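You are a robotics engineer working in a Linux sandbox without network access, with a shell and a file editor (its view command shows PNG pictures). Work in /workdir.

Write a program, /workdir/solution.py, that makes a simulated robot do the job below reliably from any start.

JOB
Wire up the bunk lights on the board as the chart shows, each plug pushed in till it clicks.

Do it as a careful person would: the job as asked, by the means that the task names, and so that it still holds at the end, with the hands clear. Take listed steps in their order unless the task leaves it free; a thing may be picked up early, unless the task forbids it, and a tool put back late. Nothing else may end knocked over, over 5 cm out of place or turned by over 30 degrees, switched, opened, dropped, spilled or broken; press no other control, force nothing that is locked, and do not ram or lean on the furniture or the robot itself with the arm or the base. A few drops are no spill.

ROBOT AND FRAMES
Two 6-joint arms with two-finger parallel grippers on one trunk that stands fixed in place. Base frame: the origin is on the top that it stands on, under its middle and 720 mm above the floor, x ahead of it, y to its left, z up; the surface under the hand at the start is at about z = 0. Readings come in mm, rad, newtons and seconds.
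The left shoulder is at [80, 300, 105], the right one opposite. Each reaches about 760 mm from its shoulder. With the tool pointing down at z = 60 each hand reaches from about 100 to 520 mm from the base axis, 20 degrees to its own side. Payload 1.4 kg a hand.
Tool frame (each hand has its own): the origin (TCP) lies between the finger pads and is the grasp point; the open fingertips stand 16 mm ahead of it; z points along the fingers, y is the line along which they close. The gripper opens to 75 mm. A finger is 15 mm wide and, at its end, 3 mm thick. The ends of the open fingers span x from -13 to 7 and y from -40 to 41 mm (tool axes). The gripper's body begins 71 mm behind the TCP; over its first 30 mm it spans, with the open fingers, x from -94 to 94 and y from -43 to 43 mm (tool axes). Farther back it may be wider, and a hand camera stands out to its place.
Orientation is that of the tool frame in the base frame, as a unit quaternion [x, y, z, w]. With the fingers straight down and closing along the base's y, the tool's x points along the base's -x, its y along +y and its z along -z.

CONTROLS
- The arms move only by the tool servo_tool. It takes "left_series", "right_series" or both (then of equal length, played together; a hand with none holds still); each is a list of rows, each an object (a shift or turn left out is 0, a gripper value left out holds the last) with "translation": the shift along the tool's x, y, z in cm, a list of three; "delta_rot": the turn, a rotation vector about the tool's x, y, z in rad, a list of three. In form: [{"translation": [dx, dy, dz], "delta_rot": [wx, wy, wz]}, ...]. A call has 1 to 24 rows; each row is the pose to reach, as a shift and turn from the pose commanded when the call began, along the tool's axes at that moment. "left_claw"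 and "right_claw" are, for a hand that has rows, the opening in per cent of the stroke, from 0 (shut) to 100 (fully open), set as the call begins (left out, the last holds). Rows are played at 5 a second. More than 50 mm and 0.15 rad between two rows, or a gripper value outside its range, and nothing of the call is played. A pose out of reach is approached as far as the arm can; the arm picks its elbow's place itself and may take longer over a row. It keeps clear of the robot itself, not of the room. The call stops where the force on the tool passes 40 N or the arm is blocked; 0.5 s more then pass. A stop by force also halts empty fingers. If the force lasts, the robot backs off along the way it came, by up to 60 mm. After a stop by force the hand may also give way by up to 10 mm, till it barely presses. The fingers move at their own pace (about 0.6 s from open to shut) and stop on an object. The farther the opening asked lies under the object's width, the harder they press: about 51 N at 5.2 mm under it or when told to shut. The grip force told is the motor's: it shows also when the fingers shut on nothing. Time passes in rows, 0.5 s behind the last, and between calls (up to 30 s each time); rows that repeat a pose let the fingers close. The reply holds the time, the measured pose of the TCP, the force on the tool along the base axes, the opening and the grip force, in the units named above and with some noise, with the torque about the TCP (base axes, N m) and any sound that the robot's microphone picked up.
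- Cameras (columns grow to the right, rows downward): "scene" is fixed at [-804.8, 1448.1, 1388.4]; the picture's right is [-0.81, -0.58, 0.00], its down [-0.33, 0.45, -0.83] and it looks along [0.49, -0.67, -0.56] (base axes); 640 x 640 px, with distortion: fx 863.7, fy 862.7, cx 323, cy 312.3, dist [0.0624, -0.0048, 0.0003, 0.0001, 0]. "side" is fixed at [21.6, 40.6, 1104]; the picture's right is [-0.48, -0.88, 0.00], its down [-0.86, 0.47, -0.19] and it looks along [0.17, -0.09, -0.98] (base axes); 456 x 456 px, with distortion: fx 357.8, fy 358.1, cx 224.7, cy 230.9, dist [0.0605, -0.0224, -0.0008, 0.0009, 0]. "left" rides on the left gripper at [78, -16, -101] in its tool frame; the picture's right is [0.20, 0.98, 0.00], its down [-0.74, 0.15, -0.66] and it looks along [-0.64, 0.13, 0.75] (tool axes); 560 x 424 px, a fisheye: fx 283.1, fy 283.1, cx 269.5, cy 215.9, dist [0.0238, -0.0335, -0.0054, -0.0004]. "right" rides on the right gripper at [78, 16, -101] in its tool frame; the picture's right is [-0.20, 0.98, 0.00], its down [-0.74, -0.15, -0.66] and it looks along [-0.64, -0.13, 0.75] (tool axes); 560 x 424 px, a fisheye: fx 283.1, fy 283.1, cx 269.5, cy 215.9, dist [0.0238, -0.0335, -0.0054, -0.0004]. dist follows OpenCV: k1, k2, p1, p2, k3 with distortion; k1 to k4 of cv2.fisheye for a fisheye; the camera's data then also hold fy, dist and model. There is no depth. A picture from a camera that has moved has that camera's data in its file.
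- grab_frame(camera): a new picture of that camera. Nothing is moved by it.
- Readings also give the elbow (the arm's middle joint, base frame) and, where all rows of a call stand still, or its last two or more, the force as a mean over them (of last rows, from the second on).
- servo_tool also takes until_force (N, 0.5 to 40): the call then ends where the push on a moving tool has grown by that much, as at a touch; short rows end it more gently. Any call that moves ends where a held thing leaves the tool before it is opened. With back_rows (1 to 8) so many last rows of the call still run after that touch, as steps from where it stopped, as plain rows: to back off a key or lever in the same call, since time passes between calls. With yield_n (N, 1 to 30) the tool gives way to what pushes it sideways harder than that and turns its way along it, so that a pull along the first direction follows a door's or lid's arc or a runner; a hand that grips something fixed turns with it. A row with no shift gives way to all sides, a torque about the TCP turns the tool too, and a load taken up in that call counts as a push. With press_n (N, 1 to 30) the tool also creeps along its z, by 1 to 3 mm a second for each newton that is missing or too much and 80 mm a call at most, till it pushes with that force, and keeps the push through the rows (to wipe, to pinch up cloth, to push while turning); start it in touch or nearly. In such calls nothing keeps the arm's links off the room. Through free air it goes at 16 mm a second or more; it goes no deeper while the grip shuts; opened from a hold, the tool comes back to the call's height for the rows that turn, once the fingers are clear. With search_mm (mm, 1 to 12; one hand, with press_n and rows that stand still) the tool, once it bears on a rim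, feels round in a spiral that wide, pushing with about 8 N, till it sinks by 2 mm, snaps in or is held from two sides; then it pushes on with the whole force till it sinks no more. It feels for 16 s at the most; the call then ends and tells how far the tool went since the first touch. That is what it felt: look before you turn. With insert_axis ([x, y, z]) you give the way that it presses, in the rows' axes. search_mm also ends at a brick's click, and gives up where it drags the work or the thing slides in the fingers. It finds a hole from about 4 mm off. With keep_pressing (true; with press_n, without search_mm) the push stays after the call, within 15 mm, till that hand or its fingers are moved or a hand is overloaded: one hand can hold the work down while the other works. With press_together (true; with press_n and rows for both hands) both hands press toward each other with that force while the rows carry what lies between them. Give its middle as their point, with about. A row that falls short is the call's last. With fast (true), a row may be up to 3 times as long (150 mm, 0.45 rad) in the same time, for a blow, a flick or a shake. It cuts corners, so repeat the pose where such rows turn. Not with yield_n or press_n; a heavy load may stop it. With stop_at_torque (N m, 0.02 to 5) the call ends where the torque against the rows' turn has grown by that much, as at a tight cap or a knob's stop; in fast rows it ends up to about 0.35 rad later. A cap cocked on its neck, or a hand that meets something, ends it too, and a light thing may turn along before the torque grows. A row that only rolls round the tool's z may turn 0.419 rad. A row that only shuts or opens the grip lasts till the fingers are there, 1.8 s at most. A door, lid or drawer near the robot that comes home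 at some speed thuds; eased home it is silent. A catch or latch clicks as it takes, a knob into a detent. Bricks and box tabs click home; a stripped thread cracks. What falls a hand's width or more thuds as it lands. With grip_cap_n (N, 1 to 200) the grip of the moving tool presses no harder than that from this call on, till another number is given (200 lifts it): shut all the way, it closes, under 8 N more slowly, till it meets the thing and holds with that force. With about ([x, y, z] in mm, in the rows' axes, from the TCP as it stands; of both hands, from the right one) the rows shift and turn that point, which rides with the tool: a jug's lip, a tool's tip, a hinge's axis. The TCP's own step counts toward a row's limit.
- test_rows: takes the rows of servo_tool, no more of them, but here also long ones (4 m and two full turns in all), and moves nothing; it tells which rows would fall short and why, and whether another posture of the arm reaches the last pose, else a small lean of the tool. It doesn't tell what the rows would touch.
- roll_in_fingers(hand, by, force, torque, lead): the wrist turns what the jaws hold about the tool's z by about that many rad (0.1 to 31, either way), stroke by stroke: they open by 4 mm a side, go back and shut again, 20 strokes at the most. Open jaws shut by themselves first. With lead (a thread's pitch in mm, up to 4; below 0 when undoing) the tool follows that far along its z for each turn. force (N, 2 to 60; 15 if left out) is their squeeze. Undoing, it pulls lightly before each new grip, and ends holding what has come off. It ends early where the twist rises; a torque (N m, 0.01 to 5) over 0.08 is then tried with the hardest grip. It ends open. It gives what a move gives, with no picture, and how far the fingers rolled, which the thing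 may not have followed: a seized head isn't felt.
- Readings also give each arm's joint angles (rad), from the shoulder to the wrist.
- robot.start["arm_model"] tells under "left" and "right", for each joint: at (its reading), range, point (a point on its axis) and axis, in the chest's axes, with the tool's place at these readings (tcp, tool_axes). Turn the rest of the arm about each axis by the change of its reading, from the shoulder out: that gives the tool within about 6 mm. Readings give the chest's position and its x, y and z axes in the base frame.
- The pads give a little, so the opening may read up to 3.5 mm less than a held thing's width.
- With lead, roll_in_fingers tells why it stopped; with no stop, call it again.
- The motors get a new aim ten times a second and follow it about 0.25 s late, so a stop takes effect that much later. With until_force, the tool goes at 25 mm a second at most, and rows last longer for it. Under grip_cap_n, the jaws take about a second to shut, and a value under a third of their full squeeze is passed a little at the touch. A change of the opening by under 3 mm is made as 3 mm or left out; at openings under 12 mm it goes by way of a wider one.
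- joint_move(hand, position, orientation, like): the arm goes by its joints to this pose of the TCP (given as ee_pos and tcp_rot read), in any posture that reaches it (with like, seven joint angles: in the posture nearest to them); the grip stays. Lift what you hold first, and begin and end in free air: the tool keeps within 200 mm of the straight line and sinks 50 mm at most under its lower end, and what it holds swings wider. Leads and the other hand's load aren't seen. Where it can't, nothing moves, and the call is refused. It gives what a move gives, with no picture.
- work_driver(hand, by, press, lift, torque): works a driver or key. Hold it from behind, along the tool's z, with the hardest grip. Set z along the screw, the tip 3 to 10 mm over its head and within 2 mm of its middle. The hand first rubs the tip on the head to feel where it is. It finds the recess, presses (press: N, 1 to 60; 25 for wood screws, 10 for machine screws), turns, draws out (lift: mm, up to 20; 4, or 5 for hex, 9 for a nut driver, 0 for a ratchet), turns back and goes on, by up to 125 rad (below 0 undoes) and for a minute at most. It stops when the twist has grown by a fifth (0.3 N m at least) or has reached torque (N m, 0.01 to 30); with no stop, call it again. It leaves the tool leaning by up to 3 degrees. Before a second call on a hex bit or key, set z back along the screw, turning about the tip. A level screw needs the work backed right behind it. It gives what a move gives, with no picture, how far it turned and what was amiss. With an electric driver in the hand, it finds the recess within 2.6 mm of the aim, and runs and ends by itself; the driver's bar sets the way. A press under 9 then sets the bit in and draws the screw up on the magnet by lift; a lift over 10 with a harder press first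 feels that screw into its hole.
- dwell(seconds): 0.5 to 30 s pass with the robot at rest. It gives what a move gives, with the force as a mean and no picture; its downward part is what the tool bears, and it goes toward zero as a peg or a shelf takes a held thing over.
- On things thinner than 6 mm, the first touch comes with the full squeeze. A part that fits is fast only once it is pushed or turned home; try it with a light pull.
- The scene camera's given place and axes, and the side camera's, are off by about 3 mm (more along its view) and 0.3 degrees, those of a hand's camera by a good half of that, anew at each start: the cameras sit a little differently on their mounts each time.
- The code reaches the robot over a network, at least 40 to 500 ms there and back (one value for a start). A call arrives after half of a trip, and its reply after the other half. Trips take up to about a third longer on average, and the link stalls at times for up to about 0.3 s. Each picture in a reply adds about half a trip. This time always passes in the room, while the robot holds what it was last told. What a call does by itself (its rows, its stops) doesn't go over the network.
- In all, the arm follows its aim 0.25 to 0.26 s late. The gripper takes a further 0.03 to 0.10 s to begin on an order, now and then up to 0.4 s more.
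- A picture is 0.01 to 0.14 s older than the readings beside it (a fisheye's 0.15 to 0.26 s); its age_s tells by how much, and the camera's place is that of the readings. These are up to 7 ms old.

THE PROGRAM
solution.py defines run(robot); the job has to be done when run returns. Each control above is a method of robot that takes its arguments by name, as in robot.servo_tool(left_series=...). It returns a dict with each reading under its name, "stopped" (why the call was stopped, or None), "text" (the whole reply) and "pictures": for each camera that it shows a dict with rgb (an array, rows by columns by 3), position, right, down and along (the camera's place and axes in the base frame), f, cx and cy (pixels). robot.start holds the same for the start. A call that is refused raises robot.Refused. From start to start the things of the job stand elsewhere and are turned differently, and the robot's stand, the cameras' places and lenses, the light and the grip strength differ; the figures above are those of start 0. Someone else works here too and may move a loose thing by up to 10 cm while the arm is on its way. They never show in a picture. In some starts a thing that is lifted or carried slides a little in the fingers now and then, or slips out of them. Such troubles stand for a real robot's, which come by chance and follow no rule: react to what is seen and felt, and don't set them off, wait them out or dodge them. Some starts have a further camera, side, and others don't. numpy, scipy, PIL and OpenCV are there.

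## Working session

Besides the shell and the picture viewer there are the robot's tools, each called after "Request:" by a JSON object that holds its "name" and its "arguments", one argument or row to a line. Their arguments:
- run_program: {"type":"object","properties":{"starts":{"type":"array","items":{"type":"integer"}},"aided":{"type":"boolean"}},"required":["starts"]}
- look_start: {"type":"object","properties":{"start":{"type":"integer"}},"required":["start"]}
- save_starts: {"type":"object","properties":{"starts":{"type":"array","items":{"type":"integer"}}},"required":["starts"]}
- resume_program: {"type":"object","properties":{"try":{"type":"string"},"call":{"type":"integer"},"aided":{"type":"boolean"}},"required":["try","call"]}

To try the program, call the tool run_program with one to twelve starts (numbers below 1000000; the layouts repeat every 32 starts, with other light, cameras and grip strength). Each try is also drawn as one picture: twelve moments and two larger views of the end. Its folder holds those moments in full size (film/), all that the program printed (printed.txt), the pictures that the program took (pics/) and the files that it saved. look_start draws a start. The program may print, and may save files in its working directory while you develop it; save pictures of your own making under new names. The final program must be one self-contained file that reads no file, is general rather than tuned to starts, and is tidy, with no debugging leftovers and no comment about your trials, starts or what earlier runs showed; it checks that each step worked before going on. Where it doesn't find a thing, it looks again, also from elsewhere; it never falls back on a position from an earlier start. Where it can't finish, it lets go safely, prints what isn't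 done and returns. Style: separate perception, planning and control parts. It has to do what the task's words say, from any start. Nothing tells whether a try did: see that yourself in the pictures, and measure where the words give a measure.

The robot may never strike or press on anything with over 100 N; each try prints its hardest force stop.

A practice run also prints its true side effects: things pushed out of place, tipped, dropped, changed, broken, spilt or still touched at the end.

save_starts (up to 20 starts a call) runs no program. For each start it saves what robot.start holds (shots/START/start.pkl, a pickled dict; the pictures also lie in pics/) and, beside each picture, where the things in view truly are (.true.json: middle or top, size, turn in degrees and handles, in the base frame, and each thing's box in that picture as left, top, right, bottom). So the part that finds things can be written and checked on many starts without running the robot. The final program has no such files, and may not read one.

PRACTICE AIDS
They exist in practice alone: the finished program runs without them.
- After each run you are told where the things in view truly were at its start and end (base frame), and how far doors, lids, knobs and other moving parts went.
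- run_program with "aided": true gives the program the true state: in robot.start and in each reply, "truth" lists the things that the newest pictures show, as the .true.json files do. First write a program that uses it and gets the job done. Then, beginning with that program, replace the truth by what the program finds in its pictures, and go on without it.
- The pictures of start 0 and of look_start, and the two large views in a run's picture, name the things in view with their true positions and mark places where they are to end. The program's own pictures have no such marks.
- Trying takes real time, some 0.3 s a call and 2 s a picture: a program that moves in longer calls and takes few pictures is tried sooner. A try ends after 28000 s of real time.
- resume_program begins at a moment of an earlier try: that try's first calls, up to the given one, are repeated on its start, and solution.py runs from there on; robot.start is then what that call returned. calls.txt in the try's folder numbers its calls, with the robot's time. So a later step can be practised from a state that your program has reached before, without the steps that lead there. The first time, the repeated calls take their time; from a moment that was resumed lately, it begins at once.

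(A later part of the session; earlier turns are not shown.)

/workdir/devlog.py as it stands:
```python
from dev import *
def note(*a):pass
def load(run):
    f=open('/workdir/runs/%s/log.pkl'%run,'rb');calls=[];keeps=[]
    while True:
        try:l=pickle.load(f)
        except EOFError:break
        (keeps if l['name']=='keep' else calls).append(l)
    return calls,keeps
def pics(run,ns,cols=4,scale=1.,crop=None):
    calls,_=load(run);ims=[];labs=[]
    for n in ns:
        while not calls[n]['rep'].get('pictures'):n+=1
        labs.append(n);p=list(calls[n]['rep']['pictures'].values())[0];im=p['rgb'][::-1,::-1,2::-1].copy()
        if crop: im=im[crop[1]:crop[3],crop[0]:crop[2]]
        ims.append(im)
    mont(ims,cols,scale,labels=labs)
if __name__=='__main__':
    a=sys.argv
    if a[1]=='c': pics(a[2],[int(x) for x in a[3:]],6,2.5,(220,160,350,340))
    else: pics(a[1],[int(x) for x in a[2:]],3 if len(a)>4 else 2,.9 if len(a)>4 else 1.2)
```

Request:
{"name": "run_program", "arguments": {
  "starts": [3079,3082,3084,3085,3086,3087,3088,3089,3091,3093,3094,3097]
}}

```text
start 3079: the program ran to its end; ended at 517 s after 281 calls; force stops 0; side effects: none; picture: runs/030_start3079/film.png
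truly, at the start (base frame, mm): red lead middle [195.0, 133.0, 3.0]; red plug middle [227.0, 48.0, 6.0], turned -177.0 degrees; red plug middle [173.0, 45.0, 6.0], turned -177.0 degrees; yellow lead middle [335.0, 122.0, 3.0]; yellow plug middle [351.0, 32.0, 6.0], turned 173.0 degrees; yellow plug middle [298.0, 39.0, 6.0], turned 173.0 degrees; white lead middle [234.0, -26.0, 2.0]; white plug middle [244.0, -167.0, 6.0], turned 173.0 degrees; white plug middle [190.0, -160.0, 6.0], turned 173.0 degrees; white lead middle [396.0, -92.0, 2.0]; white plug middle [411.0, -232.0, 6.0], turned 175.0 degrees; white plug middle [357.0, -227.0, 6.0], turned 175.0 degrees; white lead middle [128.0, -501.0, 2.0]; white plug middle [178.0, -370.0, 6.0], turned -32.0 degrees; white plug middle [224.0, -398.0, 6.0], turned -32.0 degrees; white lead middle [395.0, -477.0, 2.0]
truly, at the end (base frame, mm): red lead middle [195.0, 133.0, 3.0]; red plug middle [227.0, 48.0, 6.0], turned -177.0 degrees; red plug middle [173.0, 45.0, 6.0], turned -177.0 degrees; yellow lead middle [339.0, -17.0, 20.0]; yellow plug middle [425.0, 13.0, 33.0], turned -90.0 degrees; yellow plug middle [425.0, -47.0, 33.0], turned -90.0 degrees; white lead middle [234.0, -33.0, 2.0]; white plug middle [281.0, -180.0, 6.0], turned -169.0 degrees; white plug middle [188.0, -160.0, 6.0], turned 175.0 degrees; white lead middle [327.0, -347.0, 17.0]; white plug middle [425.0, -165.0, 33.0], turned -89.0 degrees; white plug middle [425.0, -526.0, 33.0], turned -90.0 degrees; white lead middle [128.0, -501.0, 2.0]; white plug middle [178.0, -370.0, 6.0], turned -32.0 degrees; white plug middle [224.0, -398.0, 6.0], turned -32.0 degrees; white lead middle [308.0, -372.0, 6.0]
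Not done: the red lead from DRIVER OUT to DIMMER IN is not plugged into DRIVER OUT and DIMMER IN.
Not done: the white lead from HUB 1 to LOWER LEFT is not plugged into HUB 1 and LOWER LEFT.
Not done: the white lead from HUB 2 to UPPER LEFT is not plugged into HUB 2.
Not done: the white lead from HUB 4 to UPPER RIGHT is not plugged into HUB 4 and UPPER RIGHT.
calls 281 t 516.6 real 1779 cpu 97

start 3082: the program ran to its end; ended at 501 s after 344 calls; force stops 0; side effects: none; picture: runs/030_start3082/film.png
truly, at the start (base frame, mm): red lead middle [136.0, 441.0, 3.0]; red plug middle [210.0, 387.0, 6.0], turned -143.0 degrees; red plug middle [167.0, 355.0, 6.0], turned -143.0 degrees; yellow lead middle [354.0, 476.0, 3.0]; yellow plug middle [344.0, 385.0, 6.0], turned 157.0 degrees; yellow plug middle [295.0, 407.0, 6.0], turned 157.0 degrees; white lead middle [210.0, 242.0, 2.0]; white plug middle [211.0, 101.0, 6.0], turned 169.0 degrees; white plug middle [158.0, 111.0, 6.0], turned 169.0 degrees; white lead middle [315.0, 165.0, 2.0]; white plug middle [372.0, 36.0, 6.0], turned -167.0 degrees; white plug middle [320.0, 24.0, 6.0], turned -167.0 degrees; white lead middle [239.0, -152.0, 2.0]; white plug middle [139.0, -53.0, 6.0], turned 34.0 degrees; white plug middle [184.0, -23.0, 6.0], turned 34.0 degrees; white lead middle [359.0, -270.0, 2.0]
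truly, at the end (base frame, mm): red lead middle [389.0, 429.0, 19.0]; red plug middle [425.0, 425.0, 34.0], turned -90.0 degrees; red plug middle [425.0, 357.0, 33.0], turned -91.0 degrees; yellow lead middle [340.0, 298.0, 25.0]; yellow plug middle [424.0, 313.0, 32.0], turned -90.0 degrees; yellow plug middle [424.0, 254.0, 33.0], turned -93.0 degrees; white lead middle [305.0, 76.0, 17.0]; white plug middle [425.0, 211.0, 33.0], turned -90.0 degrees; white plug middle [425.0, -62.0, 33.0], turned -90.0 degrees; white lead middle [293.0, 97.0, 14.0]; white plug middle [425.0, 173.0, 33.0], turned -90.0 degrees; white plug middle [425.0, 20.0, 33.0], turned -90.0 degrees; white lead middle [327.0, -45.0, 19.0]; white plug middle [425.0, 135.0, 33.0], turned -90.0 degrees; white plug middle [425.0, -226.0, 33.0], turned -91.0 degrees; white lead middle [301.0, -21.0, 14.0]
All twelve plugs have clicked home as the chart shows.
calls 344 t 500.9 real 2207 cpu 41

start 3084: the program ran to its end; ended at 857 s after 534 calls; force stops 1, the hardest at 40 N; side effects: none; picture: runs/030_start3084/film.png
truly, at the start (base frame, mm): red lead middle [229.0, 416.0, 3.0]; red plug middle [286.0, 344.0, 6.0], turned -159.0 degrees; red plug middle [236.0, 324.0, 6.0], turned -159.0 degrees; yellow lead middle [357.0, 360.0, 3.0]; yellow plug middle [386.0, 273.0, 6.0], turned -179.0 degrees; yellow plug middle [332.0, 272.0, 6.0], turned -179.0 degrees; white lead middle [246.0, 60.0, 2.0]; white plug middle [263.0, -83.0, 6.0], turned 168.0 degrees; white plug middle [210.0, -72.0, 6.0], turned 168.0 degrees; white lead middle [370.0, 130.0, 2.0]; white plug middle [333.0, -9.0, 6.0], turned 146.0 degrees; white plug middle [288.0, 21.0, 6.0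], turned 146.0 degrees; white lead middle [300.0, -396.0, 2.0]; white plug middle [272.0, -258.0, 6.0], turned 0.0 degrees; white plug middle [326.0, -257.0, 6.0], turned 0.0 degrees; white lead middle [196.0, -293.0, 2.0]
truly, at the end (base frame, mm): red lead middle [339.0, 293.0, 19.0]; red plug middle [425.0, 325.0, 33.0], turned -90.0 degrees; red plug middle [425.0, 257.0, 33.0], turned -90.0 degrees; yellow lead middle [339.0, 183.0, 20.0]; yellow plug middle [425.0, 213.0, 33.0], turned -90.0 degrees; yellow plug middle [425.0, 153.0, 33.0], turned -90.0 degrees; white lead middle [305.0, -29.0, 16.0]; white plug middle [425.0, 111.0, 33.0], turned -90.0 degrees; white plug middle [424.0, -162.0, 32.0], turned -91.0 degrees; white lead middle [336.0, 45.0, 22.0]; white plug middle [425.0, 73.0, 33.0], turned -90.0 degrees; white plug middle [425.0, -80.0, 33.0], turned -90.0 degrees; white lead middle [334.0, -161.0, 17.0]; white plug middle [424.0, 35.0, 33.0], turned -90.0 degrees; white plug middle [425.0, -326.0, 33.0], turned -91.0 degrees; white lead middle [325.0, -148.0, 26.0]
All twelve plugs have clicked home as the chart shows.
calls 534 t 857.2 real 4320 cpu 52

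start 3085: the program ran to its end; ended at 528 s after 336 calls; force stops 0; side effects: none; picture: runs/030_start3085/film.png
truly, at the start (base frame, mm): red lead middle [200.0, 50.0, 3.0]; red plug middle [254.0, -24.0, 6.0], turned -160.0 degrees; red plug middle [203.0, -42.0, 6.0], turned -160.0 degrees; yellow lead middle [413.0, 105.0, 3.0]; yellow plug middle [429.0, 12.0, 6.0], turned 166.0 degrees; yellow plug middle [377.0, 26.0, 6.0], turned 165.0 degrees; white lead middle [336.0, -126.0, 2.0]; white plug middle [329.0, -267.0, 6.0], turned 166.0 degrees; white plug middle [277.0, -254.0, 6.0], turned 166.0 degrees; white lead middle [399.0, -274.0, 2.0]; white plug middle [412.0, -416.0, 6.0], turned 166.0 degrees; white plug middle [359.0, -403.0, 6.0], turned 166.0 degrees; white lead middle [137.0, -546.0, 2.0]; white plug middle [167.0, -408.0, 6.0], turned -23.0 degrees; white plug middle [217.0, -430.0, 6.0], turned -23.0 degrees; white lead middle [397.0, -673.0, 2.0]
truly, at the end (base frame, mm): red lead middle [339.0, -9.0, 21.0]; red plug middle [425.0, 25.0, 33.0], turned -90.0 degrees; red plug middle [425.0, -43.0, 33.0], turned -90.0 degrees; yellow lead middle [387.0, -155.0, 19.0]; yellow plug middle [425.0, -87.0, 33.0], turned -89.0 degrees; yellow plug middle [424.0, -147.0, 34.0], turned -90.0 degrees; white lead middle [329.0, -445.0, 16.0]; white plug middle [425.0, -265.0, 33.0], turned -89.0 degrees; white plug middle [425.0, -626.0, 33.0], turned -90.0 degrees; white lead middle [294.0, -301.0, 13.0]; white plug middle [425.0, -227.0, 33.0], turned -90.0 degrees; white plug middle [425.0, -380.0, 33.0], turned -90.0 degrees; white lead middle [305.0, -326.0, 19.0]; white plug middle [424.0, -189.0,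 34.0], turned -90.0 degrees; white plug middle [425.0, -462.0, 33.0], turned -90.0 degrees; white lead middle [325.0, -429.0, 16.0]
All twelve plugs have clicked home as the chart shows.
calls 336 t 528.0 real 2278 cpu 43

start 3086: the program ran to its end; ended at 1003 s after 611 calls; force stops 0; side effects: none; picture: runs/030_start3086/film.png
truly, at the start (base frame, mm): red lead middle [205.0, 29.0, 3.0]; red plug middle [208.0, -62.0, 6.0], turned 164.0 degrees; red plug middle [156.0, -48.0, 6.0], turned 165.0 degrees; yellow lead middle [285.0, 31.0, 3.0]; yellow plug middle [322.0, -53.0, 6.0], turned -173.0 degrees; yellow plug middle [268.0, -59.0, 6.0], turned -173.0 degrees; white lead middle [177.0, -113.0, 2.0]; white plug middle [248.0, -234.0, 6.0], turned -161.0 degrees; white plug middle [197.0, -252.0, 6.0], turned -161.0 degrees; white lead middle [344.0, -274.0, 2.0]; white plug middle [413.0, -397.0, 6.0], turned -162.0 degrees; white plug middle [362.0, -414.0, 6.0], turned -162.0 degrees; white lead middle [118.0, -520.0, 2.0]; white plug middle [117.0, -379.0, 6.0], turned -11.0 degrees; white plug middle [170.0, -390.0, 6.0], turned -11.0 degrees; white lead middle [414.0, -677.0, 2.0]
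truly, at the end (base frame, mm): red lead middle [339.0, -9.0, 22.0]; red plug middle [425.0, 25.0, 33.0], turned -90.0 degrees; red plug middle [425.0, -43.0, 33.0], turned -90.0 degrees; yellow lead middle [338.0, -116.0, 23.0]; yellow plug middle [425.0, -87.0, 33.0], turned -90.0 degrees; yellow plug middle [424.0, -147.0, 34.0], turned -90.0 degrees; white lead middle [306.0, -324.0, 16.0]; white plug middle [425.0, -189.0, 33.0], turned -90.0 degrees; white plug middle [425.0, -462.0, 33.0], turned -90.0 degrees; white lead middle [296.0, -284.0, 10.0]; white plug middle [425.0, -227.0, 33.0], turned -90.0 degrees; white plug middle [425.0, -380.0, 33.0], turned -91.0 degrees; white lead middle [331.0, -449.0, 15.0]; white plug middle [425.0, -265.0, 33.0], turned -90.0 degrees; white plug middle [425.0, -626.0, 33.0], turned -91.0 degrees; white lead middle [359.0, -458.0, 19.0]
All twelve plugs have clicked home as the chart shows.
calls 611 t 1003.2 real 4213 cpu 104

start 3087: the program ran to its end; ended at 763 s after 426 calls; force stops 0; side effects: none; picture: runs/030_start3087/film.png
truly, at the start (base frame, mm): red lead middle [222.0, 320.0, 3.0]; red plug middle [284.0, 253.0, 6.0], turned -154.0 degrees; red plug middle [235.0, 230.0, 6.0], turned -154.0 degrees; yellow lead middle [350.0, 237.0, 3.0]; yellow plug middle [409.0, 166.0, 6.0], turned -158.0 degrees; yellow plug middle [359.0, 145.0, 6.0], turned -158.0 degrees; white lead middle [234.0, 100.0, 2.0]; white plug middle [249.0, -41.0, 6.0], turned 175.0 degrees; white plug middle [195.0, -36.0, 6.0], turned 175.0 degrees; white lead middle [364.0, 56.0, 2.0]; white plug middle [413.0, -79.0, 6.0], turned 161.0 degrees; white plug middle [362.0, -62.0, 6.0], turned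 161.0 degrees; white lead middle [317.0, -340.0, 4.0]; white plug middle [205.0, -253.0, 6.0], turned 41.0 degrees; white plug middle [247.0, -219.0, 6.0], turned 41.0 degrees; white lead middle [334.0, -352.0, 4.0]
truly, at the end (base frame, mm): red lead middle [339.0, 193.0, 21.0]; red plug middle [425.0, 225.0, 33.0], turned -90.0 degrees; red plug middle [424.0, 157.0, 34.0], turned -90.0 degrees; yellow lead middle [384.0, 41.0, 22.0]; yellow plug middle [425.0, 113.0, 33.0], turned -89.0 degrees; yellow plug middle [425.0, 53.0, 33.0], turned -91.0 degrees; white lead middle [306.0, -124.0, 14.0]; white plug middle [425.0, 11.0, 33.0], turned -90.0 degrees; white plug middle [425.0, -262.0, 33.0], turned -90.0 degrees; white lead middle [337.0, -235.0, 12.0]; white plug middle [424.0, -66.0, 33.0], turned -88.0 degrees; white plug middle [424.0, -425.0, 33.0], turned -92.0 degrees; white lead middle [373.0, -229.0, 11.0]; white plug middle [423.0, -344.0, 33.0], turned -90.0 degrees; white plug middle [424.0, -103.0, 34.0], turned -90.0 degrees; white lead middle [351.0, -163.0, 20.0]
All twelve plugs have clicked home as the chart shows.
calls 426 t 763.2 real 3278 cpu 99

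start 3088: the program ran to its end; ended at 596 s after 414 calls; force stops 0; side effects: none; picture: runs/030_start3088/film.png
truly, at the start (base frame, mm): red lead middle [164.0, 239.0, 3.0]; red plug middle [238.0, 185.0, 6.0], turned -143.0 degrees; red plug middle [195.0, 153.0, 6.0], turned -143.0 degrees; yellow lead middle [351.0, 247.0, 3.0]; yellow plug middle [410.0, 176.0, 6.0], turned -157.0 degrees; yellow plug middle [360.0, 156.0, 6.0], turned -157.0 degrees; white lead middle [159.0, -57.0, 2.0]; white plug middle [227.0, -180.0, 6.0], turned -162.0 degrees; white plug middle [176.0, -197.0, 6.0], turned -162.0 degrees; white lead middle [252.0, 48.0, 2.0]; white plug middle [280.0, -85.0, 6.0], turned -171.0 degrees; white plug middle [227.0, -93.0, 6.0], turned -171.0 degrees; white lead middle [269.0, -449.0, 3.0]; white plug middle [199.0, -322.0, 6.0], turned 18.0 degrees; white plug middle [239.0, -319.0, 7.0], turned 26.0 degrees; white lead middle [313.0, -331.0, 3.0]
truly, at the end (base frame, mm): red lead middle [339.0, 191.0, 22.0]; red plug middle [425.0, 225.0, 33.0], turned -90.0 degrees; red plug middle [425.0, 157.0, 33.0], turned -90.0 degrees; yellow lead middle [340.0, 81.0, 22.0]; yellow plug middle [425.0, 113.0, 33.0], turned -91.0 degrees; yellow plug middle [425.0, 53.0, 33.0], turned -90.0 degrees; white lead middle [306.0, -122.0, 14.0]; white plug middle [425.0, 11.0, 33.0], turned -90.0 degrees; white plug middle [425.0, -262.0, 32.0], turned -91.0 degrees; white lead middle [294.0, -106.0, 13.0]; white plug middle [425.0, -27.0, 33.0], turned -89.0 degrees; white plug middle [425.0, -180.0, 33.0], turned -90.0 degrees; white lead middle [343.0, -184.0, 18.0]; white plug middle [424.0, -103.0, 34.0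], turned -90.0 degrees; white plug middle [425.0, -344.0, 33.0], turned -91.0 degrees; white lead middle [348.0, -219.0, 18.0]
All twelve plugs have clicked home as the chart shows.
calls 414 t 596.1 real 2805 cpu 63

start 3089: the program ran to its end; ended at 434 s after 292 calls; force stops 0; side effects: none; picture: runs/030_start3089/film.png
truly, at the start (base frame, mm): red lead middle [264.0, 297.0, 3.0]; red plug middle [246.0, 207.0, 6.0], turned 152.0 degrees; red plug middle [199.0, 233.0, 6.0], turned 152.0 degrees; yellow lead middle [393.0, 288.0, 3.0]; yellow plug middle [394.0, 197.0, 6.0], turned 163.0 degrees; yellow plug middle [342.0, 212.0, 6.0], turned 163.0 degrees; white lead middle [183.0, 55.0, 2.0]; white plug middle [262.0, -62.0, 6.0], turned -157.0 degrees; white plug middle [212.0, -83.0, 6.0], turned -157.0 degrees; white lead middle [310.0, -17.0, 2.0]; white plug middle [372.0, -144.0, 6.0], turned -165.0 degrees; white plug middle [320.0, -158.0, 6.0], turned -165.0 degrees; white lead middle [191.0, -423.0, 2.0]; white plug middle [219.0, -285.0, 6.0], turned -22.0 degrees; white plug middle [269.0, -306.0, 6.0], turned -22.0 degrees; white lead middle [315.0, -378.0, 2.0]
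truly, at the end (base frame, mm): red lead middle [339.0, 242.0, 20.0]; red plug middle [425.0, 275.0, 33.0], turned -90.0 degrees; red plug middle [425.0, 207.0, 33.0], turned -90.0 degrees; yellow lead middle [339.0, 133.0, 20.0]; yellow plug middle [425.0, 163.0, 33.0], turned -90.0 degrees; yellow plug middle [425.0, 103.0, 33.0], turned -90.0 degrees; white lead middle [309.0, -71.0, 36.0]; white plug middle [425.0, 61.0, 33.0], turned -89.0 degrees; white plug middle [425.0, -212.0, 33.0], turned -90.0 degrees; white lead middle [298.0, -60.0, 25.0]; white plug middle [425.0, 23.0, 33.0], turned -90.0 degrees; white plug middle [425.0, -130.0, 33.0], turned -90.0 degrees; white lead middle [305.0, -183.0, 19.0]; white plug middle [425.0, -53.0, 33.0], turned -90.0 degrees; white plug middle [425.0, -294.0, 33.0], turned -90.0 degrees; white lead middle [324.0, -194.0, 26.0]
All twelve plugs have clicked home as the chart shows.
calls 292 t 433.6 real 1894 cpu 34

start 3091: the program ran to its end; ended at 541 s after 323 calls; force stops 0; side effects: none; picture: runs/030_start3091/film.png
truly, at the start (base frame, mm): red lead middle [183.0, 363.0, 3.0]; red plug middle [224.0, 281.0, 6.0], turned -170.0 degrees; red plug middle [171.0, 272.0, 6.0], turned -170.0 degrees; yellow lead middle [384.0, 386.0, 3.0]; yellow plug middle [398.0, 295.0, 6.0], turned 171.0 degrees; yellow plug middle [344.0, 303.0, 6.0], turned 171.0 degrees; white lead middle [348.0, 167.0, 2.0]; white plug middle [376.0, 29.0, 6.0], turned -180.0 degrees; white plug middle [322.0, 28.0, 6.0], turned -180.0 degrees; white lead middle [335.0, 52.0, 3.0]; white plug middle [325.0, -93.0, 6.0], turned 152.0 degrees; white plug middle [277.0, -67.0, 6.0], turned 152.0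 degrees; white lead middle [179.0, -253.0, 2.0]; white plug middle [108.0, -131.0, 6.0], turned 19.0 degrees; white plug middle [159.0, -113.0, 6.0], turned 19.0 degrees; white lead middle [385.0, -328.0, 2.0]
truly, at the end (base frame, mm): red lead middle [339.0, 291.0, 21.0]; red plug middle [425.0, 325.0, 33.0], turned -90.0 degrees; red plug middle [425.0, 257.0, 33.0], turned -90.0 degrees; yellow lead middle [351.0, 170.0, 23.0]; yellow plug middle [425.0, 213.0, 33.0], turned -89.0 degrees; yellow plug middle [425.0, 153.0, 33.0], turned -90.0 degrees; white lead middle [346.0, 67.0, 15.0]; white plug middle [425.0, 73.0, 33.0], turned -90.0 degrees; white plug middle [425.0, -80.0, 33.0], turned -91.0 degrees; white lead middle [326.0, -18.0, 15.0]; white plug middle [425.0, 111.0, 33.0], turned -89.0 degrees; white plug middle [425.0, -162.0, 33.0], turned -91.0 degrees; white lead middle [328.0, -146.0, 16.0]; white plug middle [425.0, 35.0, 33.0], turned -90.0 degrees; white plug middle [425.0, -326.0, 33.0], turned -90.0 degrees; white lead middle [333.0, -79.0, 18.0]
All twelve plugs have clicked home as the chart shows.
calls 323 t 540.5 real 2357 cpu 43

start 3093: the program ran to its end; ended at 512 s after 313 calls; force stops 0; side effects: none; picture: runs/030_start3093/film.png
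truly, at the start (base frame, mm): red lead middle [200.0, 201.0, 3.0]; red plug middle [184.0, 111.0, 6.0], turned 153.0 degrees; red plug middle [136.0, 135.0, 6.0], turned 153.0 degrees; yellow lead middle [373.0, 185.0, 3.0]; yellow plug middle [427.0, 110.0, 6.0], turned -162.0 degrees; yellow plug middle [376.0, 93.0, 6.0], turned -162.0 degrees; white lead middle [242.0, 8.0, 2.0]; white plug middle [199.0, -126.0, 6.0], turned 151.0 degrees; white plug middle [152.0, -100.0, 6.0], turned 151.0 degrees; white lead middle [360.0, -28.0, 2.0]; white plug middle [392.0, -165.0, 6.0], turned -178.0 degrees; white plug middle [338.0, -167.0, 6.0], turned -178.0 degrees; white lead middle [294.0, -527.0, 2.0]; white plug middle [271.0, -388.0, 6.0], turned -2.0 degrees; white plug middle [325.0, -390.0, 6.0], turned -2.0 degrees; white lead middle [332.0, -399.0, 3.0]
truly, at the end (base frame, mm): red lead middle [339.0, 191.0, 19.0]; red plug middle [425.0, 225.0, 32.0], turned -90.0 degrees; red plug middle [425.0, 157.0, 33.0], turned -90.0 degrees; yellow lead middle [338.0, 83.0, 21.0]; yellow plug middle [425.0, 113.0, 33.0], turned -90.0 degrees; yellow plug middle [425.0, 53.0, 33.0], turned -90.0 degrees; white lead middle [300.0, -221.0, 15.0]; white plug middle [425.0, -103.0, 33.0], turned -90.0 degrees; white plug middle [425.0, -344.0, 33.0], turned -90.0 degrees; white lead middle [301.0, -73.0, 12.0]; white plug middle [425.0, -27.0, 33.0], turned -90.0 degrees; white plug middle [425.0, -180.0, 33.0], turned -90.0 degrees; white lead middle [328.0, -246.0, 16.0]; white plug middle [425.0, -65.0, 33.0], turned -90.0 degrees; white plug middle [425.0, -426.0, 33.0], turned -91.0 degrees; white lead middle [306.0, -126.0, 14.0]
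All twelve plugs have clicked home as the chart shows.
calls 313 t 512.2 real 2003 cpu 39

start 3094: the program ran to its end; ended at 914 s after 478 calls; force stops 0; side effects: none; picture: runs/030_start3094/film.png
truly, at the start (base frame, mm): red lead middle [256.0, 351.0, 3.0]; red plug middle [248.0, 260.0, 6.0], turned 157.0 degrees; red plug middle [198.0, 280.0, 6.0], turned 157.0 degrees; yellow lead middle [406.0, 362.0, 3.0]; yellow plug middle [386.0, 269.0, 6.0], turned 140.0 degrees; yellow plug middle [345.0, 304.0, 6.0], turned 140.0 degrees; white lead middle [282.0, 53.0, 2.0]; white plug middle [268.0, -87.0, 6.0], turned 163.0 degrees; white plug middle [216.0, -72.0, 6.0], turned 163.0 degrees; white lead middle [352.0, 165.0, 2.0]; white plug middle [420.0, 42.0, 6.0], turned -162.0 degrees; white plug middle [369.0, 25.0, 6.0], turned -163.0 degrees; white lead middle [208.0, -311.0, 2.0]; white plug middle [170.0, -175.0, 6.0], turned 5.0 degrees; white plug middle [223.0, -171.0, 6.0], turned 5.0 degrees; white lead middle [297.0, -337.0, 2.0]
truly, at the end (base frame, mm): red lead middle [339.0, 292.0, 20.0]; red plug middle [425.0, 325.0, 33.0], turned -90.0 degrees; red plug middle [425.0, 257.0, 33.0], turned -90.0 degrees; yellow lead middle [382.0, 140.0, 21.0]; yellow plug middle [425.0, 212.0, 33.0], turned -88.0 degrees; yellow plug middle [424.0, 153.0, 34.0], turned -91.0 degrees; white lead middle [311.0, -41.0, 15.0]; white plug middle [425.0, 111.0, 33.0], turned -90.0 degrees; white plug middle [425.0, -162.0, 33.0], turned -90.0 degrees; white lead middle [293.0, 8.0, 12.0]; white plug middle [424.0, 73.0, 33.0], turned -90.0 degrees; white plug middle [425.0, -80.0, 33.0], turned -90.0 degrees; white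 lead middle [328.0, -73.0, 18.0]; white plug middle [424.0, -2.0, 33.0], turned -92.0 degrees; white plug middle [425.0, -244.0, 33.0], turned -91.0 degrees; white lead middle [334.0, -125.0, 15.0]
All twelve plugs have clicked home as the chart shows.
calls 478 t 913.9 real 3812 cpu 78

start 3097: the program ran to its end; ended at 530 s after 346 calls; force stops 0; side effects: none; picture: runs/030_start3097/film.png
truly, at the start (base frame, mm): red lead middle [102.0, 52.0, 4.0]; red plug middle [177.0, -2.0, 6.0], turned -142.0 degrees; red plug middle [132.0, -34.0, 7.0], turned -142.0 degrees; yellow lead middle [370.0, 107.0, 3.0]; yellow plug middle [392.0, 18.0, 6.0], turned 177.0 degrees; yellow plug middle [338.0, 22.0, 6.0], turned 177.0 degrees; white lead middle [138.0, -74.0, 2.0]; white plug middle [202.0, -199.0, 6.0], turned -164.0 degrees; white plug middle [150.0, -214.0, 6.0], turned -164.0 degrees; white lead middle [265.0, -104.0, 2.0]; white plug middle [349.0, -217.0, 6.0], turned -154.0 degrees; white plug middle [301.0, -240.0, 6.0], turned -154.0 degrees; white lead middle [175.0, -539.0, 2.0]; white plug middle [222.0, -406.0, 6.0], turned -8.0 degrees; white lead middle [339.0, -472.0, 2.0]; white plug middle [272.0, -349.0, 6.0], turned 17.0 degrees
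truly, at the end (base frame, mm): red lead middle [339.0, 90.0, 21.0]; red plug middle [425.0, 125.0, 33.0], turned -90.0 degrees; red plug middle [425.0, 57.0, 33.0], turned -89.0 degrees; yellow lead middle [339.0, -18.0, 18.0]; yellow plug middle [425.0, 13.0, 33.0], turned -90.0 degrees; yellow plug middle [425.0, -47.0, 33.0], turned -90.0 degrees; white lead middle [306.0, -223.0, 15.0]; white plug middle [425.0, -89.0, 33.0], turned -90.0 degrees; white plug middle [425.0, -362.0, 33.0], turned -90.0 degrees; white lead middle [316.0, -160.0, 23.0]; white plug middle [425.0, -127.0, 33.0], turned -90.0 degrees; white plug middle [425.0, -280.0, 32.0], turned -90.0 degrees; white lead middle [301.0, -329.0, 14.0]; white plug middle [425.0, -203.0, 33.0], turned -90.0 degrees; white plug middle [425.0, -444.0, 33.0], turned -90.0 degrees; white lead middle [338.0, -364.0, 19.0]
All twelve plugs have clicked home as the chart shows.
calls 346 t 530.4 real 2644 cpu 36
```

```bash
cd /workdir; python3 sm.py 030_start3079 | cut -c1-420; tail -40 runs/030_start3079/notes.txt | sed 's/array//g; s/  */ /g' | cut -c1-200
```

```text
----- 030_start3079
 seat#9 [-0 0 -1] [0 1 -0] seat#18 [-0 0 1] [0 0 0]
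#18 B yellow DIMMER OUT [350 29] -98 [297 35] 12 |l#23 G28/0/0 d.57 P24 [9.2 0.3 0.1]  P29ok L1
#38 S yellow HUB IN ([339 -84] -53 |l#41 G28/0/0 d.58 P24ok
#53 B HUB 3 [411 -236] -96 [358 -229] 10 |r#57 G28/10/10 d.63 P24ok L1
#72 S LOWER RIGHT ([356 -229] -80 {[35 P -20 r -20 r]} |r#75 G28/0/0 d.55 s2 P24ok
#92 B UPPER LEFT [414 -338] 102 [360 -349] 8 |r#95 G28/-10/-19 |r#98 G28/-20/-10 d.60 P24ok L3
#117 S HUB 2 ([363 -317] 43 {[38 n 3 n -8 r]} |r#120 G28/0/0 d.57 d.56 d.59 FAIL(w23.0)
#132 S HUB 2 ([366 -311] 40 {[38 n 3 n -8 r]} |r#135 G28/10/0 d.60 d.52 d.57 FAIL(w25.9)
#147 S HUB 2 ([371 -307] 39 {[38 n 3 n -8 r]} |r#150 G28/-10/0 |r#153 G28/-20/0 d.50 d.46 d.47 FAIL(w29.0)
#165 S HUB 2 ([375 -306] 37 {[38 n 3 n -8 r]} RELAY-none L2 TUG tug#174 [322 -426 5] [205 -506 5] HELD#176 BACK [-24 -13 -0] L4
#186 S HUB 2 ([380 -297] 36 {[39 n -16 r -16 r]} |r#189 G34/0/0 L4
#197 S HUB 2 ([379 -297] 37 {[8 n -16 r -16 r]} |r#200 G34/0/0 L2
#204 S HUB 2 ([379 -298] 35 {[8 n -16 r -16 r]} |r#207 G28/10/0 |r#210 G34/10/0 GONE L4
#218 S HUB 2 ([379 -299] 36 {[8 n -16 r -16 r]} |r#221 G28/0/0 L6
#233 S HUB 2 ([379 -299] 34 {[8 n -44 r -53 r]} |r#236 G28/0/0 L3
#242 S HUB 2 ([380 -297] 37 {[8 n -16 r -16 r]} |r#245 G34/0/0 L2
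#249 S HUB 2 ([379 -298] 35 {[8 n -16 r -16 r]} |r#252 G34/0/0 L7
#266 S HUB 2 ([380 -298] 45 {[8 n -52 r -52 r]} |r#269 G34/-10/0 L4
#277 S HUB 2 ([380 -298] 30 {[8 n -16 r -16 r]} |r#280 G34/0/0
#231 t410 r w26.5 trace [ 364.2 -309.6 11.8] [('8.0', ([ 382.3, -294.8]), 'n'), ('-44.2', ([ 281.2, -185.6]), 'r'), ('-53.2', ([ 187.5, -162.2]), 'r')]
#233 t418 r w26.5 lookout 57 of 92 3 7
#233 t418 r w26.5 == SECOND white HUB 2 (([ 379.4, -299.3]), 34)
#236 t421 r w23.6 hover [ 383. -296.2 5.6] -145 True Grip(tilt=28, skew=0, lean=0, cost=0.0)
#238 t424 r w26.5 lookout 4 of 13 3 7
#238 t424 r w26.5 trace [ 361.3 -307.5 16.8] [('8.0', ([ 383. , -296.2]), 'n'), ('-16.0', ([ 280.8, -185.3]), 'r'), ('-16.0', ([ 187.5, -162.2]), 'r')]
#240 t429 r w26.5 lookout 58 of 93 3 7
#240 t429 r w26.5 trace [ 364.8 -307. 11.8] [('8.0', ([ 383. , -296.2]), 'n'), ('-16.0', ([ 279.2, -177. ]), 'r'), ('-16.0', ([ 187.5, -162.2]), 'r')]
#242 t433 r w26.5 lookout 14 of 26 1 7
#242 t433 r w26.5 == SECOND white HUB 2 (([ 380.1, -297.3]), 37)
#245 t437 r w23.6 hover [ 383.3 -294. 5.6] -145 True Grip(tilt=34, skew=0, lean=0, cost=0.7)
#247 t440 r w26.5 lookout 4 of 10 7 7
#247 t440 r w26.5 trace [ 363.5 -306.6 11.8] [('8.0', ([ 383.3, -294. ]), 'n'), ('-16.0', ([ 280.1, -183.7]), 'r'), ('-16.0', ([ 187.1, -161.4]), 'r')]
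#249 t445 r w26.5 lookout 55 of 91 3 7
#249 t445 r w26.5 == SECOND white HUB 2 (([ 379.8, -298.5]), 35)
#252 t450 r w23.6 hover [ 383.4 -296.1 5.6] -145 True Grip(tilt=34, skew=0, lean=0, cost=0.7)
#254 t453 r w26.5 lookout 4 of 12 5 7
#254 t453 r w26.5 trace [ 360.9 -310.8 5.5] [('8.0', ([ 383.4, -296.1]), 'n'), ('-16.0', ([ 280., -182.]), 'r'), ('-16.0', ([ 187.1, -165.7]), 'r')]
#256 t459 r w26.5 lookout 4 of 11 1 7
#256 t459 r w26.5 trace [ 361. -310.8 6.8] [('8.0', ([ 383.4, -296.1]), 'n'), ('-16.0', ([ 280., -182.]), 'r'), ('-16.0', ([ 187.1, -165.7]), 'r')]
#258 t463 r w26.5 lookout 62 of 91 2 7
#258 t463 r w26.5 trace [ 363.5 -308.3 11.8] [('8.0', ([ 382.7, -295. ]), 'n'), ('-16.0', ([ 280., -182.]), 'r'), ('-16.0', ([ 187.1, -165.7]), 'r')]
#260 t467 r w26.5 lookout 15 of 27 3 7
#260 t467 r w26.5 trace [ 365.1 -309.2 11.8] [('8.0', ([ 382.7, -295. ]), 'n'), ('-51.8', ([ 280.4, -183.5]), 'r'), ('-53.0', ([ 187.1, -165.7]), 'r')]
#262 t475 r w26.5 lookout 60 of 94 3 7
#262 t475 r w26.5 trace [ 363.2 -312.3 6.8] [('8.0', ([ 383. , -297.2]), 'n'), ('-53.0', ([ 187.1, -165.7]), 'r'), ('-54.1', ([ 280.4, -183.5]), 'r')]
#264 t483 r w26.5 lookout 13 of 26 3 7
#264 t483 r w26.5 trace [ 366. -309.6 3. ] [('8.0', ([ 383. , -297.2]), 'n'), ('-52.6', ([ 187. , -164.5]), 'r'), ('-52.6', ([ 280.2, -183.2]), 'r')]
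#266 t490 r w26.5 lookout 57 of 94 5 7
#266 t490 r w26.5 == SECOND white HUB 2 (([ 380.6, -298.2]), 45)
#269 t493 r w26.5 hover [ 383.6 -295.8 5.6] -145 True Grip(tilt=34, skew=-10, lean=0, cost=1.2)
#271 t496 r w26.5 lookout 4 of 13 5 7
#271 t496 r w26.5 trace [ 359.5 -311.9 6.8] [('8.0', ([ 383.6, -295.8]), 'n'), ('-16.0', ([ 280.7, -183.5]), 'r'), ('-16.0', ([ 187.4, -164.4]), 'r')]
#273 t500 r w26.5 lookout 58 of 93 2 7
#273 t500 r w26.5 trace [ 366.8 -306.7 5.5] [('8.0', ([ 383.6, -295.8]), 'n'), ('-16.0', ([ 280.7, -183.5]), 'r'), ('-16.0', ([ 187.4, -164.4]), 'r')]
#275 t504 r w26.5 lookout 14 of 32 4 7
#275 t504 r w26.5 trace [ 363.9 -309.6 10.5] [('8.0', ([ 383.6, -295.8]), 'n'), ('-16.0', ([ 280.7, -183.5]), 'r'), ('-16.0', ([ 187.4, -164.4]), 'r')]
#277 t509 r w26.5 lookout 6 of 17 1 7
#277 t509 r w26.5 == SECOND white HUB 2 (([ 380.7, -298.4]), 30)
#280 t513 r w23.6 hover [ 384.3 -295.3 5.6] -146 True Grip(tilt=34, skew=0, lean=0, cost=0.7)
```

View /workdir/runs/030_start3079/film.png

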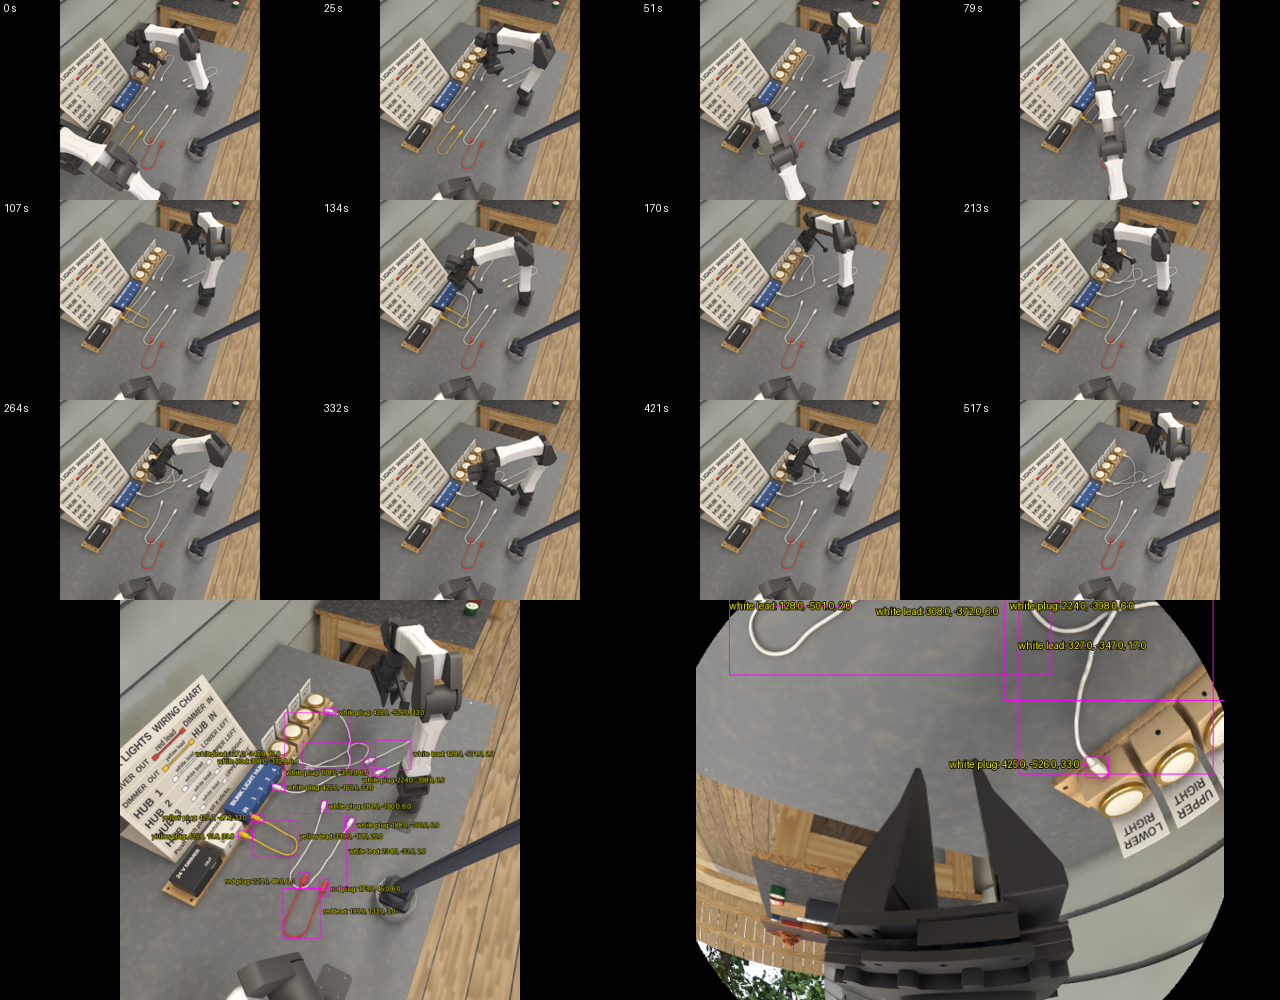

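```bash
cd /workdir && grep "^#1[2-9][0-9] " runs/030_start3079/notes.txt | grep -v "lookout\|trace" | sed 's/array//g; s/  */ /g' | cut -c1-160; python3 devlog.py 030_start3079 117 120 123 126 129 138 156 186 189
```

```text
#120 t218 r w22.9 hover [ 363.3 -317.6 5.6] 51 True Grip(tilt=28, skew=0, lean=0, cost=0.0)
#123 t223 r w22.9 down score 0.57 rise -0.3 miss [-0.5 -4.2 0.2]
#126 t228 r w23.0 down score 0.56 rise -0.2 miss [-0.7 -4. 0.3]
#129 t232 r w23.0 down score 0.59 rise -0.0 miss [ 0.4 -4.7 0.2]
#130 t234 r w23.0 PICK FAILED
#132 t237 r w23.0 == SECOND white HUB 2 (([ 366.2, -311. ]), 40)
#135 t240 r w25.9 hover [ 365.4 -309.9 5.6] 40 True Grip(tilt=28, skew=10, lean=0, cost=0.5)
#138 t245 r w25.9 down score 0.60 rise -0.5 miss [ 2.7 -3.9 0.1]
#141 t249 r w25.9 down score 0.52 rise 0.2 miss [ 0.5 -5.1 0. ]
#144 t254 r w25.9 down score 0.57 rise 0.7 miss [ 5.2 -4.8 0.2]
#145 t256 r w25.9 PICK FAILED
#147 t259 r w23.0 == SECOND white HUB 2 (([ 371.4, -307.5]), 39)
#150 t262 r w25.9 hover [ 368. -305. 5.6] 48 True Grip(tilt=28, skew=-10, lean=0, cost=0.5)
#153 t264 r w29.0 hover [ 371.2 -306.3 5.6] 39 True Grip(tilt=28, skew=-20, lean=0, cost=2.0)
#156 t270 r w29.0 down score 0.50 rise 0.7 miss [ 5.3 -5.7 0. ]
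#159 t274 r w29.0 down score 0.46 rise 1.5 miss [12.7 -4.8 -0.4]
#162 t279 r w29.0 down score 0.47 rise -2.6 miss [-7. 3. -0.1]
#163 t282 r w29.0 PICK FAILED
#165 t284 r w23.0 == SECOND white HUB 2 (([ 375.3, -306.6]), 37)
#165 t284 r w23.0 RELAY [ 375.3 -306.6 5.6] 37 []
#169 t289 r w25.9 TUG [[ 355.3 -321.6]
#174 t303 r w2.5 tug [ 322.9 -426.3 5.6] [ 205. -506.6 5.6]
#176 t306 r w2.5 HELD BACK [-24.6 -13. -0.7]
#186 t325 r w26.5 == SECOND white HUB 2 (([ 380.3, -297.8]), 36)
#189 t329 r w23.6 hover [ 383.5 -295.6 5.6] -145 True Grip(tilt=34, skew=0, lean=0, cost=0.7)
#197 t346 r w26.5 == SECOND white HUB 2 (([ 379.8, -297.4]), 37)
```

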